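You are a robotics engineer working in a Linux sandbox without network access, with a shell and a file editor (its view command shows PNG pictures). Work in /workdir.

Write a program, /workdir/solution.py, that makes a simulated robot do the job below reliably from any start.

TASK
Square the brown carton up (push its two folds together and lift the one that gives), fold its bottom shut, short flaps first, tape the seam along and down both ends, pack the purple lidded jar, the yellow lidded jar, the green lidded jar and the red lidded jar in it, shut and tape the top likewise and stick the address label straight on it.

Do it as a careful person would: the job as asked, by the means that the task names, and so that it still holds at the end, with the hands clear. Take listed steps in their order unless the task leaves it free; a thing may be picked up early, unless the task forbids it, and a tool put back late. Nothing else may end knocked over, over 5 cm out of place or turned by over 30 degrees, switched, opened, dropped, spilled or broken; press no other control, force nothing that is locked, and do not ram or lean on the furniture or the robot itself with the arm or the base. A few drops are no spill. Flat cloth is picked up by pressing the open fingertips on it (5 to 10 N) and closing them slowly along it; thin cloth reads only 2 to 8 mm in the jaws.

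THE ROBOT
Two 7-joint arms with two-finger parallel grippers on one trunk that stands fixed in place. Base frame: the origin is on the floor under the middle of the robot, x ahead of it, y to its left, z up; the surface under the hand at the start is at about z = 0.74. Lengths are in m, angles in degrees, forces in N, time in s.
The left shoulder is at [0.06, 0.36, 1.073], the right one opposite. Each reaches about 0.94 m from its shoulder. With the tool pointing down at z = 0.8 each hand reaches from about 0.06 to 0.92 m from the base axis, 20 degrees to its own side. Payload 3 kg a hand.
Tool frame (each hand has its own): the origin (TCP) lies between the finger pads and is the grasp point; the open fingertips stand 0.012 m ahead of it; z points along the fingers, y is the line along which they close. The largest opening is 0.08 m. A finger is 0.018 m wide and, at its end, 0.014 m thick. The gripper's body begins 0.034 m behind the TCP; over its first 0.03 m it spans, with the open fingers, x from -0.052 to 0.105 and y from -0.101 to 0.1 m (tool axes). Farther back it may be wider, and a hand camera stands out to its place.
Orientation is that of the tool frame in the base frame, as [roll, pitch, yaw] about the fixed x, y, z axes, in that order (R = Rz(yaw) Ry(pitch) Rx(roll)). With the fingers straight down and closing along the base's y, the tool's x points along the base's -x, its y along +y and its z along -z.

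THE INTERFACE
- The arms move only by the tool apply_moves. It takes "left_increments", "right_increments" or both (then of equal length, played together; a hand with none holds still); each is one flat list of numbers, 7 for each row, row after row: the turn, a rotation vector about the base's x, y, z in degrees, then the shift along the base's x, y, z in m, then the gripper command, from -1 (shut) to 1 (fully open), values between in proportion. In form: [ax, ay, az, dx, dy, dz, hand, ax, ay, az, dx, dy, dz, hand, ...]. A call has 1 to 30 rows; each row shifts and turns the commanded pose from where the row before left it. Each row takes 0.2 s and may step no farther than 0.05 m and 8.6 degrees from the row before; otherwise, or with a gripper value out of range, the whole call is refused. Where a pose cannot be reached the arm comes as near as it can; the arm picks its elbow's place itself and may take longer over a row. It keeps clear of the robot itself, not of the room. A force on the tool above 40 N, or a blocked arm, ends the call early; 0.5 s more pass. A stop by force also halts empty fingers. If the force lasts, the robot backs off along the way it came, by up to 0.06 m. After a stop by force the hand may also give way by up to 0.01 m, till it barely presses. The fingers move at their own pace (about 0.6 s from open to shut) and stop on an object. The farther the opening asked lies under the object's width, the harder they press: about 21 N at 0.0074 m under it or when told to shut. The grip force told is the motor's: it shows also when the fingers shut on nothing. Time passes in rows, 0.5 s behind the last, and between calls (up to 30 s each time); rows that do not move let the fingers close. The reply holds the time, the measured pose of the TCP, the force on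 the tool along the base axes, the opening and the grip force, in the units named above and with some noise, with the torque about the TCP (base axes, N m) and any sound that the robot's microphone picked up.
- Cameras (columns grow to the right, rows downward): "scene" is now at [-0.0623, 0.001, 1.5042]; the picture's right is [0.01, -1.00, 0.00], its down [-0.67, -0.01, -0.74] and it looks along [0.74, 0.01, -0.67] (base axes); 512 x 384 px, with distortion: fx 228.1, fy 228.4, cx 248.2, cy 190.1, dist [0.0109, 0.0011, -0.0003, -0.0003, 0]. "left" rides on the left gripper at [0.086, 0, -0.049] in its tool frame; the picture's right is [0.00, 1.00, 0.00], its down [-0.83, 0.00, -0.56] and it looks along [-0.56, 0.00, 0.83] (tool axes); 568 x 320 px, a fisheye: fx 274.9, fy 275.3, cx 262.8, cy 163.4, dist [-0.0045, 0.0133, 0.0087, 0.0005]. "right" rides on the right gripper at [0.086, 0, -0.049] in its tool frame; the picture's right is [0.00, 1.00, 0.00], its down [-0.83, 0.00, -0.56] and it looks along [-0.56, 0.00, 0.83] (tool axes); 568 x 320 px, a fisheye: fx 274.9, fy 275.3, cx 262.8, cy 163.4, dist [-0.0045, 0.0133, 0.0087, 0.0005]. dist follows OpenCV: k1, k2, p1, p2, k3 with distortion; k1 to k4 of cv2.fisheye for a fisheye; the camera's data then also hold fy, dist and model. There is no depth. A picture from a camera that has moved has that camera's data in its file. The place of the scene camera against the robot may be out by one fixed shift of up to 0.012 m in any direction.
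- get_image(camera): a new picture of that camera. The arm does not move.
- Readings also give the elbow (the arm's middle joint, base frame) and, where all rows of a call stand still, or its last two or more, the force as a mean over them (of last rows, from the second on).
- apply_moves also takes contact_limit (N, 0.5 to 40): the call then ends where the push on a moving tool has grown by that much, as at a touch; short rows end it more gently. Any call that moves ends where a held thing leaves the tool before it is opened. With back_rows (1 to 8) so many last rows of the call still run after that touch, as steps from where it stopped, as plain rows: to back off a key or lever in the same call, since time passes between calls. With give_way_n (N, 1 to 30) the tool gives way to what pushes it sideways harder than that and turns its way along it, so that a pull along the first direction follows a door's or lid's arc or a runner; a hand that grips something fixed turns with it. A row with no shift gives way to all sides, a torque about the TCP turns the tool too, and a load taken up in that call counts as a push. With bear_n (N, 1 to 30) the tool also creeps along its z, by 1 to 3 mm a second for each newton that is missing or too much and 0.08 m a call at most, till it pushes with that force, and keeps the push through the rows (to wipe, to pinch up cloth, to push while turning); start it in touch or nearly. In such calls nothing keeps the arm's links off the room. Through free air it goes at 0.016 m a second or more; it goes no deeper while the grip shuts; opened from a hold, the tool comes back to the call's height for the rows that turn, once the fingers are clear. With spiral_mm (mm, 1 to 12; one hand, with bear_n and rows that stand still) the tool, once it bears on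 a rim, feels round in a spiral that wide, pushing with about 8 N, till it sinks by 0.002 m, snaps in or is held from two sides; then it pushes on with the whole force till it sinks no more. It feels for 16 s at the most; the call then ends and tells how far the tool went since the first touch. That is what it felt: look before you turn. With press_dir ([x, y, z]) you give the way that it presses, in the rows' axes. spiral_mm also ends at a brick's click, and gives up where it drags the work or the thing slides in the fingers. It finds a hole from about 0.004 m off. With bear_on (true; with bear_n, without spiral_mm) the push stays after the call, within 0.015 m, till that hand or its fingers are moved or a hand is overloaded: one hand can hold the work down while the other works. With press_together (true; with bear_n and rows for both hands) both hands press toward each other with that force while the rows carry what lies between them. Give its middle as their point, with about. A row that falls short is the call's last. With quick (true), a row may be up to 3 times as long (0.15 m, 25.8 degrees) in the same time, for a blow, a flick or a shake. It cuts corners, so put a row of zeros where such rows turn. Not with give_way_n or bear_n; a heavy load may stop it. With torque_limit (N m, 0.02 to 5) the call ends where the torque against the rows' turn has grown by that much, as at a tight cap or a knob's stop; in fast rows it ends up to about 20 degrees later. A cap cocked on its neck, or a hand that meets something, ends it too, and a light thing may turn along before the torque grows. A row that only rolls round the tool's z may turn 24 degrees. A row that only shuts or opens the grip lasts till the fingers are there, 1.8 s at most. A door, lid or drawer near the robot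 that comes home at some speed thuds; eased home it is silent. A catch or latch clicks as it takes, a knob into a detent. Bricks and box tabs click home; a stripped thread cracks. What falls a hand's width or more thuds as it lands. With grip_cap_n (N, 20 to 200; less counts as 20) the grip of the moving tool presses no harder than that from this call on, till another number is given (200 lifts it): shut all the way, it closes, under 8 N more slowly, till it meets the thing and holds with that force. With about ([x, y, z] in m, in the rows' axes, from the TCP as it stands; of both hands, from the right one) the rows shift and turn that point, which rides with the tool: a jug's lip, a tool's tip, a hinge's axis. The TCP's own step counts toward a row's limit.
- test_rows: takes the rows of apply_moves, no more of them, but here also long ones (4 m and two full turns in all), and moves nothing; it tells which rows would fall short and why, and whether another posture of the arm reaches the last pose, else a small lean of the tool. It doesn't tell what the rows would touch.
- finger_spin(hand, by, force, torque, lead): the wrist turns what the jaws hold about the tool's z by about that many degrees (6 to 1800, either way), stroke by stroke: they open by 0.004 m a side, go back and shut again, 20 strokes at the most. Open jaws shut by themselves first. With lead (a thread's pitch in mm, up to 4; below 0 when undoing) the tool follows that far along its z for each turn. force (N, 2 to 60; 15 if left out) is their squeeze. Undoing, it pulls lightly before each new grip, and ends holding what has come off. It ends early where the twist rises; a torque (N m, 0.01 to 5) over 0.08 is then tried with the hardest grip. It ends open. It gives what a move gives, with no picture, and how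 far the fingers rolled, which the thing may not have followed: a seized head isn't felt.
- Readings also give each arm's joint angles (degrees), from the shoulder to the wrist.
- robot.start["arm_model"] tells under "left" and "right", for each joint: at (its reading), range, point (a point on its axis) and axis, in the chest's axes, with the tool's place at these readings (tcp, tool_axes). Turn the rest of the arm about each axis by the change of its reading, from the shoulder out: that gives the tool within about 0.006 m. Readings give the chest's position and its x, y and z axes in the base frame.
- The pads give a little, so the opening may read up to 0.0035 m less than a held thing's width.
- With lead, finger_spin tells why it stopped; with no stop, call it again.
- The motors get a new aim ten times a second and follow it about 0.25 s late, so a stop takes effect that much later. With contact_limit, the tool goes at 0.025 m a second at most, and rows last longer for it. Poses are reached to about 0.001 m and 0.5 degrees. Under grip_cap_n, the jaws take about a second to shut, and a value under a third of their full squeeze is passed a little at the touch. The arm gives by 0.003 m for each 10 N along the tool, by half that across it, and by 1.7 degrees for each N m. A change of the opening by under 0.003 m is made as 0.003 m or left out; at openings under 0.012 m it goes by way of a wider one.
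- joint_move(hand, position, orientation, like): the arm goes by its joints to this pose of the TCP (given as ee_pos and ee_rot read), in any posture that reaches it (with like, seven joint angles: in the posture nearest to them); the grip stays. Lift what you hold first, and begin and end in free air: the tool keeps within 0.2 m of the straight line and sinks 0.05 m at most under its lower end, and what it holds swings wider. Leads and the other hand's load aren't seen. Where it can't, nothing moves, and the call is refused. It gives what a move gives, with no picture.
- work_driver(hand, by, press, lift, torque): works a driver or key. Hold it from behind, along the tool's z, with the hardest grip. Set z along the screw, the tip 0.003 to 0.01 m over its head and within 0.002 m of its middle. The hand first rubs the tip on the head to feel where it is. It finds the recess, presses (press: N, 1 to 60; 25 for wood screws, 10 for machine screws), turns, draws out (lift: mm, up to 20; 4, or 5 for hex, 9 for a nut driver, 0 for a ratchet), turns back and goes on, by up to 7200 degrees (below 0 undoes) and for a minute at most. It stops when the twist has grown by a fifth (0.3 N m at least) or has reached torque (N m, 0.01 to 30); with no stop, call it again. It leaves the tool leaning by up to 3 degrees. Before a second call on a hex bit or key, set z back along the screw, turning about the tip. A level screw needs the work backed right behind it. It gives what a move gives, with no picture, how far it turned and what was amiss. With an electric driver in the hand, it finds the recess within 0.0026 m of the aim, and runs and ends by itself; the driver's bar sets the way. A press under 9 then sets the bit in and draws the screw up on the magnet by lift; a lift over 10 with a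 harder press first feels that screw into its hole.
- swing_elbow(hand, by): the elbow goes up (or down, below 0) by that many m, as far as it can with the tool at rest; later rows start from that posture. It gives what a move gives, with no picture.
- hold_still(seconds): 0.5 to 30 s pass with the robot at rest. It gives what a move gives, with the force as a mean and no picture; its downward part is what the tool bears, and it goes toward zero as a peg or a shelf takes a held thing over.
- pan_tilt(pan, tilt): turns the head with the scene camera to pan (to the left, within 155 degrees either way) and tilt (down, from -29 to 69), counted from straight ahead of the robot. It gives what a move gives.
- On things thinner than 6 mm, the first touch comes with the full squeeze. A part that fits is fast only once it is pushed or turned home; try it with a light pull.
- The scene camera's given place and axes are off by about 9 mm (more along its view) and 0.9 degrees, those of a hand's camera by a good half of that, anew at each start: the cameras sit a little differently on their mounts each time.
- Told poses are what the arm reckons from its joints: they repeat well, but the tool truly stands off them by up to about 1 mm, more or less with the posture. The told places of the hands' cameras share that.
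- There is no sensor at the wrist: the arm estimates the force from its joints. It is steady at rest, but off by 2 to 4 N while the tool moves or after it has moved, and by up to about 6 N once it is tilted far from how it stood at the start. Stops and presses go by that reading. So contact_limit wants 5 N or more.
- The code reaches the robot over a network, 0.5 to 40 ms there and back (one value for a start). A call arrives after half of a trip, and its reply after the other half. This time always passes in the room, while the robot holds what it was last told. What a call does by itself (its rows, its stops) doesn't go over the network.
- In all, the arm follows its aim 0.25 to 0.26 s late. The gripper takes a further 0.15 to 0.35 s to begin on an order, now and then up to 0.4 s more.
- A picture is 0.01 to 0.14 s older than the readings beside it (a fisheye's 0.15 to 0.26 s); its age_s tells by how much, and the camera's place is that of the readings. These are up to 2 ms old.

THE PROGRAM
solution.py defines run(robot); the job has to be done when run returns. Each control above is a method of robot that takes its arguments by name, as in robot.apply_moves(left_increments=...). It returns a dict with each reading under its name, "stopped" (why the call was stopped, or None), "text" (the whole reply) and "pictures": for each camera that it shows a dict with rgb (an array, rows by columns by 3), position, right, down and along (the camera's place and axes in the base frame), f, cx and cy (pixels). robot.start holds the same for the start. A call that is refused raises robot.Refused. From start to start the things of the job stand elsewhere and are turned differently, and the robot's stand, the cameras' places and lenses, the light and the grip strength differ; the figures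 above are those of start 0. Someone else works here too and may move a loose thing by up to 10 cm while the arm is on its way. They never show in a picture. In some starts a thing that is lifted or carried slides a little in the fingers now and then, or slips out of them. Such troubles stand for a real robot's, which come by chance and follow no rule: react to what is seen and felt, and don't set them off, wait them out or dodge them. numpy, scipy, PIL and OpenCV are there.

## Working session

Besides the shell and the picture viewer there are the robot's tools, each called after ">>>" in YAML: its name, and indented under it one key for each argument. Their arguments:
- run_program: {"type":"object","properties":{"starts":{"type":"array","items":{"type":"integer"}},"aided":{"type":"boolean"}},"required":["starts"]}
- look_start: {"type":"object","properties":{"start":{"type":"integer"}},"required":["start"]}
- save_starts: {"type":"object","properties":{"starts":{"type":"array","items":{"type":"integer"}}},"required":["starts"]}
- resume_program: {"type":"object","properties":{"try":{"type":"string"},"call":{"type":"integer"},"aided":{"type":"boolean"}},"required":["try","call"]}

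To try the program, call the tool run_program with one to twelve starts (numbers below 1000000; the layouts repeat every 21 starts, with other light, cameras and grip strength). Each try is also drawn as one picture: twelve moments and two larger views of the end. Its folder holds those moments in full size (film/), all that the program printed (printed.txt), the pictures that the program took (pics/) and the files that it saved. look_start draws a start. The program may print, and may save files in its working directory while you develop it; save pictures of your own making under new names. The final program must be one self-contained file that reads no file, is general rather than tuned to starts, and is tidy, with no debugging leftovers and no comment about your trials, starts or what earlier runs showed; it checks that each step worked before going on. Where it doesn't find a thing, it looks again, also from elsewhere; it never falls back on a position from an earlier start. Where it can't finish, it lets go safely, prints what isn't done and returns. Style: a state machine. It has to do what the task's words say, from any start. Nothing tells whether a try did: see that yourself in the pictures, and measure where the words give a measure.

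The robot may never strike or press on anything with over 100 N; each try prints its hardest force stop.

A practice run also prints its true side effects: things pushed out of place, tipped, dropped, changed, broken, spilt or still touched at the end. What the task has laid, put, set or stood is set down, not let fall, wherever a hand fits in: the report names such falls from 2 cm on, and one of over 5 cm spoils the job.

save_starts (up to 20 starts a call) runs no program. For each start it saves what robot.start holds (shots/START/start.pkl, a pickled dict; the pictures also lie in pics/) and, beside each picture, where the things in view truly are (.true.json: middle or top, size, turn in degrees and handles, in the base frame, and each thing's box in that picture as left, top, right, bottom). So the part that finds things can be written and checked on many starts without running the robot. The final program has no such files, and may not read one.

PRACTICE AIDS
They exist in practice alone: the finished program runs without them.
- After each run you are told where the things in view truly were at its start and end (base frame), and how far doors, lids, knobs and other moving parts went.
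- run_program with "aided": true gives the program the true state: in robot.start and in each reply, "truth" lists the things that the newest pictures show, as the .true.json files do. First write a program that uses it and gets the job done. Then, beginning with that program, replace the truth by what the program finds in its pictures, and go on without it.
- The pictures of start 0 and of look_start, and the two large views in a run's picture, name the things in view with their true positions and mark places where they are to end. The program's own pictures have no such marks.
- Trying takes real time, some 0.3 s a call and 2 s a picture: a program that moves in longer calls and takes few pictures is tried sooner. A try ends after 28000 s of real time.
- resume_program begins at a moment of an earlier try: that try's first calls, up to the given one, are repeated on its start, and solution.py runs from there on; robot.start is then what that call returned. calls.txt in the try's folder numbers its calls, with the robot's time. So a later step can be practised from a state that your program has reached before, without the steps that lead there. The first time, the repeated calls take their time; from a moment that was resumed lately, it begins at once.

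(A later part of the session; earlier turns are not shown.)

View /workdir/tmp/a.png

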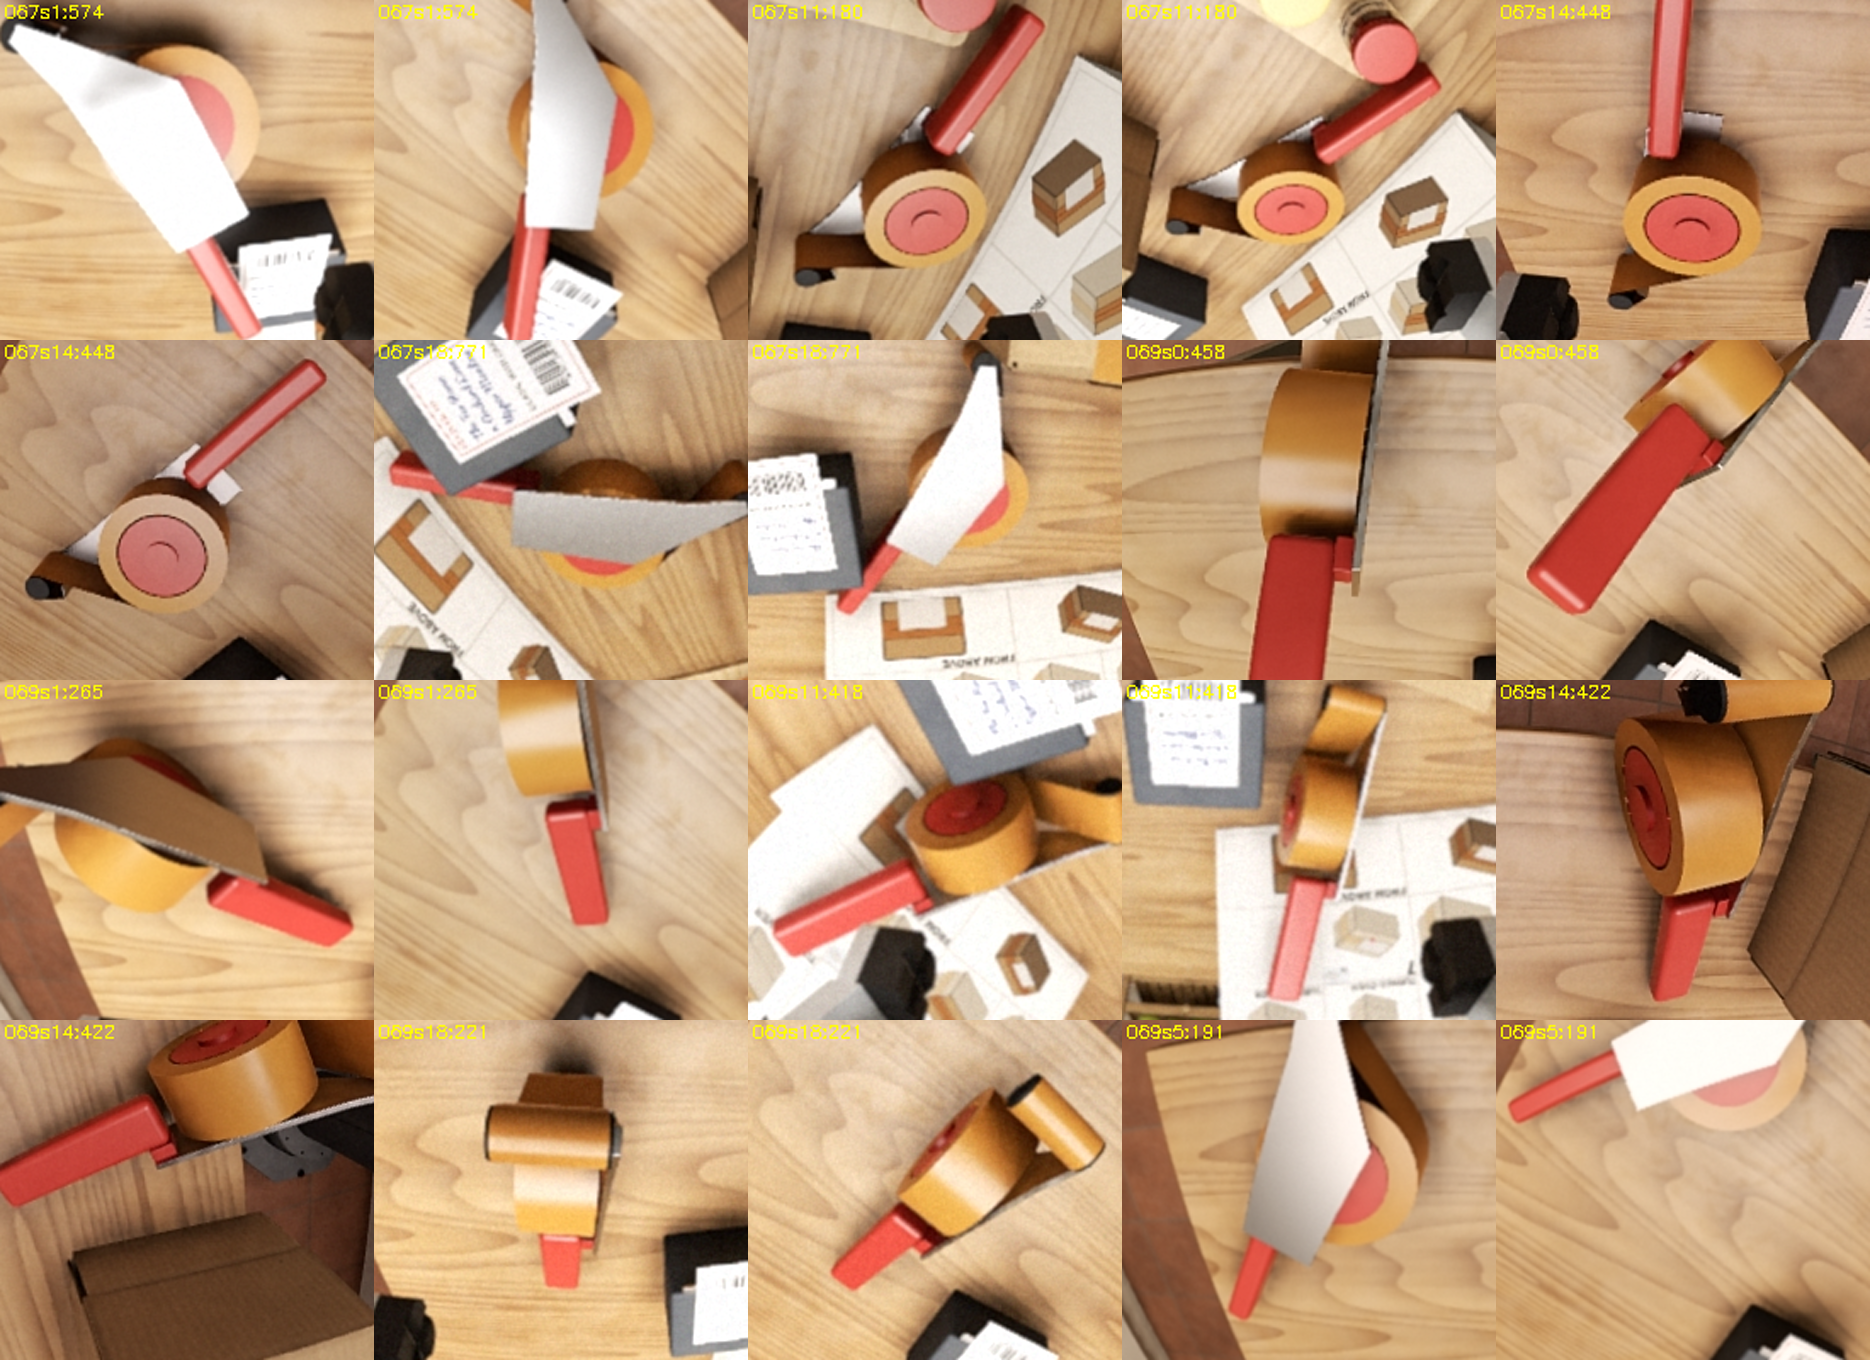

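```bash
cd /workdir; wc -l src/*.py; ls tools exp; ls runs | tail -20
```

```text
Run 057: long replays on start 0 can diverge (random slips). Label pinch at pitch 42 w/ raise 20mm OK (use swing like=(-50,57,58,108,-135,25,10)).
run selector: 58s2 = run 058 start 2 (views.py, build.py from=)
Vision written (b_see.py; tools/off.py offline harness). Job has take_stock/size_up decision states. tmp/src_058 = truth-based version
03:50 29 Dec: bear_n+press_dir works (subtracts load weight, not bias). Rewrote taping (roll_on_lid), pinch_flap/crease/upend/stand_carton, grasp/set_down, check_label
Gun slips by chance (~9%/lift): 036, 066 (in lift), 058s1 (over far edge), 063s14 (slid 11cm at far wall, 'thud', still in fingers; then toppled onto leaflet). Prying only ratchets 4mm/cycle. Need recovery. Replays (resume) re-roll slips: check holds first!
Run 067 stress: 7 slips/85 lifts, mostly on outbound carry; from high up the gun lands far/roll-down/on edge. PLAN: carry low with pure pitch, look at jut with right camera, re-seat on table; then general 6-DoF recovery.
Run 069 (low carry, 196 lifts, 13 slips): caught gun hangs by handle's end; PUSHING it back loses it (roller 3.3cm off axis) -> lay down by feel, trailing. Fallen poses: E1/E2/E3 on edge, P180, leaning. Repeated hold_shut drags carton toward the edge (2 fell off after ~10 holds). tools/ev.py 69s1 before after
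  278 src/a_base.py
  475 src/b_see.py
  755 src/c_job.py
  268 src/dev.py
 1776 total
exp:
b1.py
b2.py
b3.py
e1.py
e10.py
e11.py
e12.py
e13.py
e14.py
e15.py
e16.py
e17.py
e18.py
e19.py
e2.py
e20.py
e21.py
e22.py
e23.py
e3.py
e4.py
e5.py
e6.py
e7.py
e8.py
e9.py
ends.py
f1.py
l1.py
s1.py
s2.py
t1.py
t2.py
t3.py
t4.py
t5.py
t6.py
tl.py

tools:
aik.py
build.py
ed.py
ev.py
gundata.py
kin.py
last.sh
lib0.py
log.sh
logp.py
mk.sh
mont.py
off.py
starts.py
sum.sh
tapestat.py
tlog.sh
views.py
067_start11
067_start14
067_start15
067_start16
067_start17
067_start18
067_start3
067_start8
067_start9
068_start15
069_start0
069_start1
069_start11
069_start14
069_start15
069_start18
069_start2
069_start4
069_start5
069_start9
```

```bash
cd /workdir; cat src/a_base.py
```

```text
"""Erects a flat carton, tapes its bottom, packs four jars, tapes its top and labels it."""
import collections
import contextlib
import functools
import itertools
import math

import cv2
import numpy as np
from scipy.optimize import least_squares
from scipy.spatial.transform import Rotation

# ---------------------------------------------------------------- geometry

X, Y, Z = np.eye(3)
HANDS = ("left", "right")
SIDE = {"left": 1, "right": -1}
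OPEN, SHUT = 1.0, -1.0

TABLE = 0.74            # height of the table top
TIP = 0.012             # the fingertips stand this far ahead of the TCP
FINGER_HALF = 0.009     # half the width of a finger
FINGER_THICK = 0.014
WRIST = 0.207           # from the TCP to the wrist
UPRIGHT_REACH = 0.788   # from the shoulder, with the fingers straight down
SHOULDER = {h: np.array([0.06, SIDE[h] * 0.36, 1.073]) for h in HANDS}


def vec(*values):
    return np.array(values, float)


def unit(v):
    return np.asarray(v, float) / np.linalg.norm(v)


def sind(angle):
    return math.sin(math.radians(angle))


def cosd(angle):
    return math.cos(math.radians(angle))


def rot(axis, angle):
    return Rotation.from_rotvec(unit(axis) * math.radians(angle)).as_matrix()


def heading(angle):
    return vec(cosd(angle), sind(angle), 0)


def level(point, z):
    return vec(point[0], point[1], z)


def frame(z, x):
    """Tool orientation with the fingers along z and the camera toward x."""
    z = unit(z)
    x = unit(x - z * np.dot(x, z))
    return np.column_stack([x, np.cross(z, x), z])


def leaning(outward, lean):
    """Fingers down, with the hand leaning to the side that its camera is on."""
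    return frame(-Z * cosd(lean) - outward * sind(lean), outward)


def between(a, b, share):
    return (1 - share) * np.asarray(a, float) + share * np.asarray(b, float)


def of(hand, value):
    """A hand's value out of a pair for left and right, or the one value that both share."""
    return value if np.isscalar(value) else value[HANDS.index(hand)]


def opening(gap):
    """The gripper command for a gap between the fingers."""
    return gap / 0.04 - 1


DOWN = frame(-Z, -X)


class Setback(Exception):
    """A step did not have its effect."""


# ---------------------------------------------------------------- arms


class Arms:
    """Moves the hands through waypoints (position, orientation, grip); None keeps a value."""

    def __init__(self, robot):
        self.robot = robot
        self.reading = dict(robot.start)
        self.aim = {h: self.pose(h) for h in HANDS}
        self.grip = {h: float(np.clip(opening(self.gap(h)), SHUT, OPEN)) for h in HANDS}
        self.sounds = []

    def pose(self, hand):
        turn = Rotation.from_euler("xyz", self.reading[hand + "_ee_rot"], degrees=True)
        return vec(*self.reading[hand + "_ee_pos"]), turn.as_matrix()

    def force(self, hand):
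        return vec(*self.reading[hand + "_wrist_force"])

    def torque(self, hand):
        return vec(*self.reading[hand + "_wrist_torque"])

    def gap(self, hand):
        return self.reading[hand + "_finger_gap"]

    def holds(self, hand, width):
        return self.grip[hand] == SHUT and -min(0.005, width / 2) < self.gap(hand) - width < 0.012

    def call(self, control, **arguments):
        try:
            reply = getattr(self.robot, control)(**arguments)
        except self.robot.Refused as refusal:
            raise Setback(str(refusal)) from refusal
        self.reading.update(reply)
        self.sounds += [line for line in reply["text"].splitlines() if line.startswith("heard")]
        return reply

    def heard(self, sound):
        return any(sound in line for line in self.sounds)

    def wait(self, seconds):
        self.call("hold_still", seconds=seconds)

    def go(self, left=None, right=None, step=0.04, turn=7.0, **options):
        """Returns True if the hands got through, False if a contact stopped them."""
        paths = {h: [w] if isinstance(w, tuple) else w for h, w in zip(HANDS, (left, right)) if w}
        rows, ends = self._rows(paths, step, turn)
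        count = len(next(iter(rows.values())))
        for first in range(0, count, 30):
            part = {h + "_increments": np.ravel(rows[h][first:first + 30]).tolist() for h in rows}
            reply = self.call("apply_moves", **part, **options)
            short = [h for h in rows for line in reply["text"].splitlines()
                     if line.startswith(h) and "reach" in line]
            for h in rows:
                self.grip[h] = rows[h][min(first + 30, count) - 1][6]
            if reply["stopped"] or short:
                for h in rows:
                    self.aim[h] = self.pose(h)
                if reply["stopped"] and "contact_limit" in options:
                    return False
                raise Setback(reply["stopped"] or f"the {short[0]} hand fell short of its aim")
        for h in rows:
            self.aim[h] = ends[h][:2]
        return True

    def _rows(self, paths, step, turn):
        rows = {h: [] for h in paths}
        now = {h: (*self.aim[h], self.grip[h]) for h in paths}
        for i in range(max(map(len, paths.values()))):
            legs, count = {}, 1
            for h, path in paths.items():
                given = (path[i] if i < len(path) else ()) + (None,) * 3
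                goal = tuple(old if new is None else new for old, new in zip(now[h], given))
                shift = goal[0] - now[h][0]
                spin = Rotation.from_matrix(goal[1] @ now[h][1].T).as_rotvec(degrees=True)
                count = max(count, math.ceil(np.linalg.norm(shift) / step - 1e-6),
                            math.ceil(np.linalg.norm(spin) / turn - 1e-6))
                legs[h], now[h] = (spin, shift), goal
            for h, (spin, shift) in legs.items():
                rows[h] += [[*(spin / count), *(shift / count), float(now[h][2])]] * count
        return rows, now

    def move(self, hand, path, **options):
        return self.go(**{hand: path}, **options)

    def both(self, path_of, **options):
        return self.go(**{h: path_of(h) for h in HANDS}, **options)

    def shifted(self, hand, by):
        return (self.aim[hand][0] + by,)

    def bear_down(self, hand, path, force, **options):
        """Follows the path at whatever height keeps up the push."""
        self.move(hand, path, bear_n=force, press_dir=[0, 0, -1], **options)
        position, tool = self.aim[hand]
        self.aim[hand] = (level(position, self.pose(hand)[0][2]), tool)

    def set_grip(self, hand, grip):
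        self.move(hand, [(None, None, grip)] * 4)

    def swing(self, hand, position, orientation, like):
        """Goes by the joints, into the posture nearest to `like`."""
        angles = Rotation.from_matrix(orientation).as_euler("xyz", degrees=True)
        reply = self.call("joint_move", hand=hand, position=position.tolist(),
                          orientation=angles.tolist(), like=list(like))
        self.aim[hand] = self.pose(hand) if reply["stopped"] else (position, orientation)
        if reply["stopped"]:
            raise Setback(reply["stopped"])


# ---------------------------------------------------------------- the things

CARD = 0.0036           # thickness of the board
HALF_LENGTH = 0.0968    # from the carton's middle to a short flap's hinge
HALF_WIDTH = 0.0718     # from the carton's middle to a long flap's hinge
WALL = 0.101
FLAP = 0.07
FLAPS = ("left", "right", "near", "far")
SPLAYED, FOLDED = -40, 25     # flaps that rest beyond these angles count as bent out or in
LONG_FLAP = {"left": "left", "right": "right"}      # the flaps that each hand works
SHORT_FLAP = {"left": "near", "right": "far"}


class Flat:
    """The carton on its side; the middle of its lowest long wall is at `middle`."""

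    def __init__(self, middle, yaw, angle=2.0):
        self.middle, self.yaw, self.angle = level(middle, 0), yaw, angle
        self.turn = rot(Z, yaw)

    def at(self, x, y, z):
        """x runs along the tube from the bottom flaps to the top flaps, y toward the left fold."""
        return self.middle + self.turn @ vec(x, y, z)


class Carton:
    """The standing carton: u runs along its seam, away from the robot, and v to the left of it."""

    def __init__(self, middle, yaw, upright, skew=0.0, flaps=None, shut=False):
        self.yaw, self.upright, self.skew, self.shut = yaw, upright, skew, shut
        self.lid = level(middle, TABLE + WALL + CARD + (0 if upright else 0.0687))
        self.u, self.v = heading(yaw), heading(yaw + 90)
        self.flaps = flaps or dict.fromkeys(FLAPS, 0.0)

    def at(self, u, v, z):
        """A point measured from the middle of the shut upper face."""
        return self.lid + u * self.u + v * self.v + z * Z

    def locate(self, point):
        return (point - self.lid) @ self.u, (point - self.lid) @ self.v

    def contains(self, point):
        return all(np.abs(self.locate(point)) < (HALF_LENGTH, HALF_WIDTH))

    def hinge(self, flap):
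        """The middle of an upper flap's hinge, and the way outward from its wall."""
        outward = {"left": self.v, "right": -self.v, "far": self.u, "near": -self.u}[flap]
        if flap in ("left", "right"):
            return self.lid + HALF_WIDTH * outward - CARD / 2 * Z, outward
        return self.lid + HALF_LENGTH * outward - 1.5 * CARD * Z, outward

    def on_flap(self, flap, angle, radius, face, lean, clear=0.0):
        """Fingertip on the outer (+1) or inner (-1) face of a flap; angles count inward from upright."""
        hinge, outward = self.hinge(flap)
        along = cosd(angle) * Z - sind(angle) * outward
        normal = cosd(angle) * outward + sind(angle) * Z
        tool = leaning(outward, lean)
        return hinge + radius * along + face * (0.011 + clear) * normal - 0.003 * tool[:, 2], tool

    def at_rim(self, flap, angle, lap, lean):
        """The finger's side against the free edge of a splayed flap, its tip `lap` below that edge."""
        hinge, outward = self.hinge(flap)
        tool = leaning(outward, lean)
        rim = hinge + FLAP * (cosd(angle) * Z - sind(angle) * outward)
        return rim + (FINGER_HALF + 0.0015) * tool[:, 0] + (lap - TIP) * tool[:, 2], tool


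GUN_HOLD = vec(-0.048, -0.017, -0.003)      # points of the tape gun, from its middle, as it lies
GUN_ROLL = vec(0.035, 0.011, 0.0)
GUN_ROLLER = vec(0.141, -0.050, 0.0)
GUN_NOSE = vec(0.1535, -0.050, -0.029)
ROLLER_RADIUS = 0.0125
HANDLE = 0.022          # the width of the gun's handle
GUN_WEIGHT = 3.7
LID_RADIUS, JAR_HEIGHT = 0.025, 0.064
BOARD_TOP, FEEDER_TOP = TABLE + 0.01, TABLE + 0.075
JARS = ("purple", "yellow", "green", "red")
LABEL_LENGTH, LABEL_WIDTH = 0.114, 0.076
```

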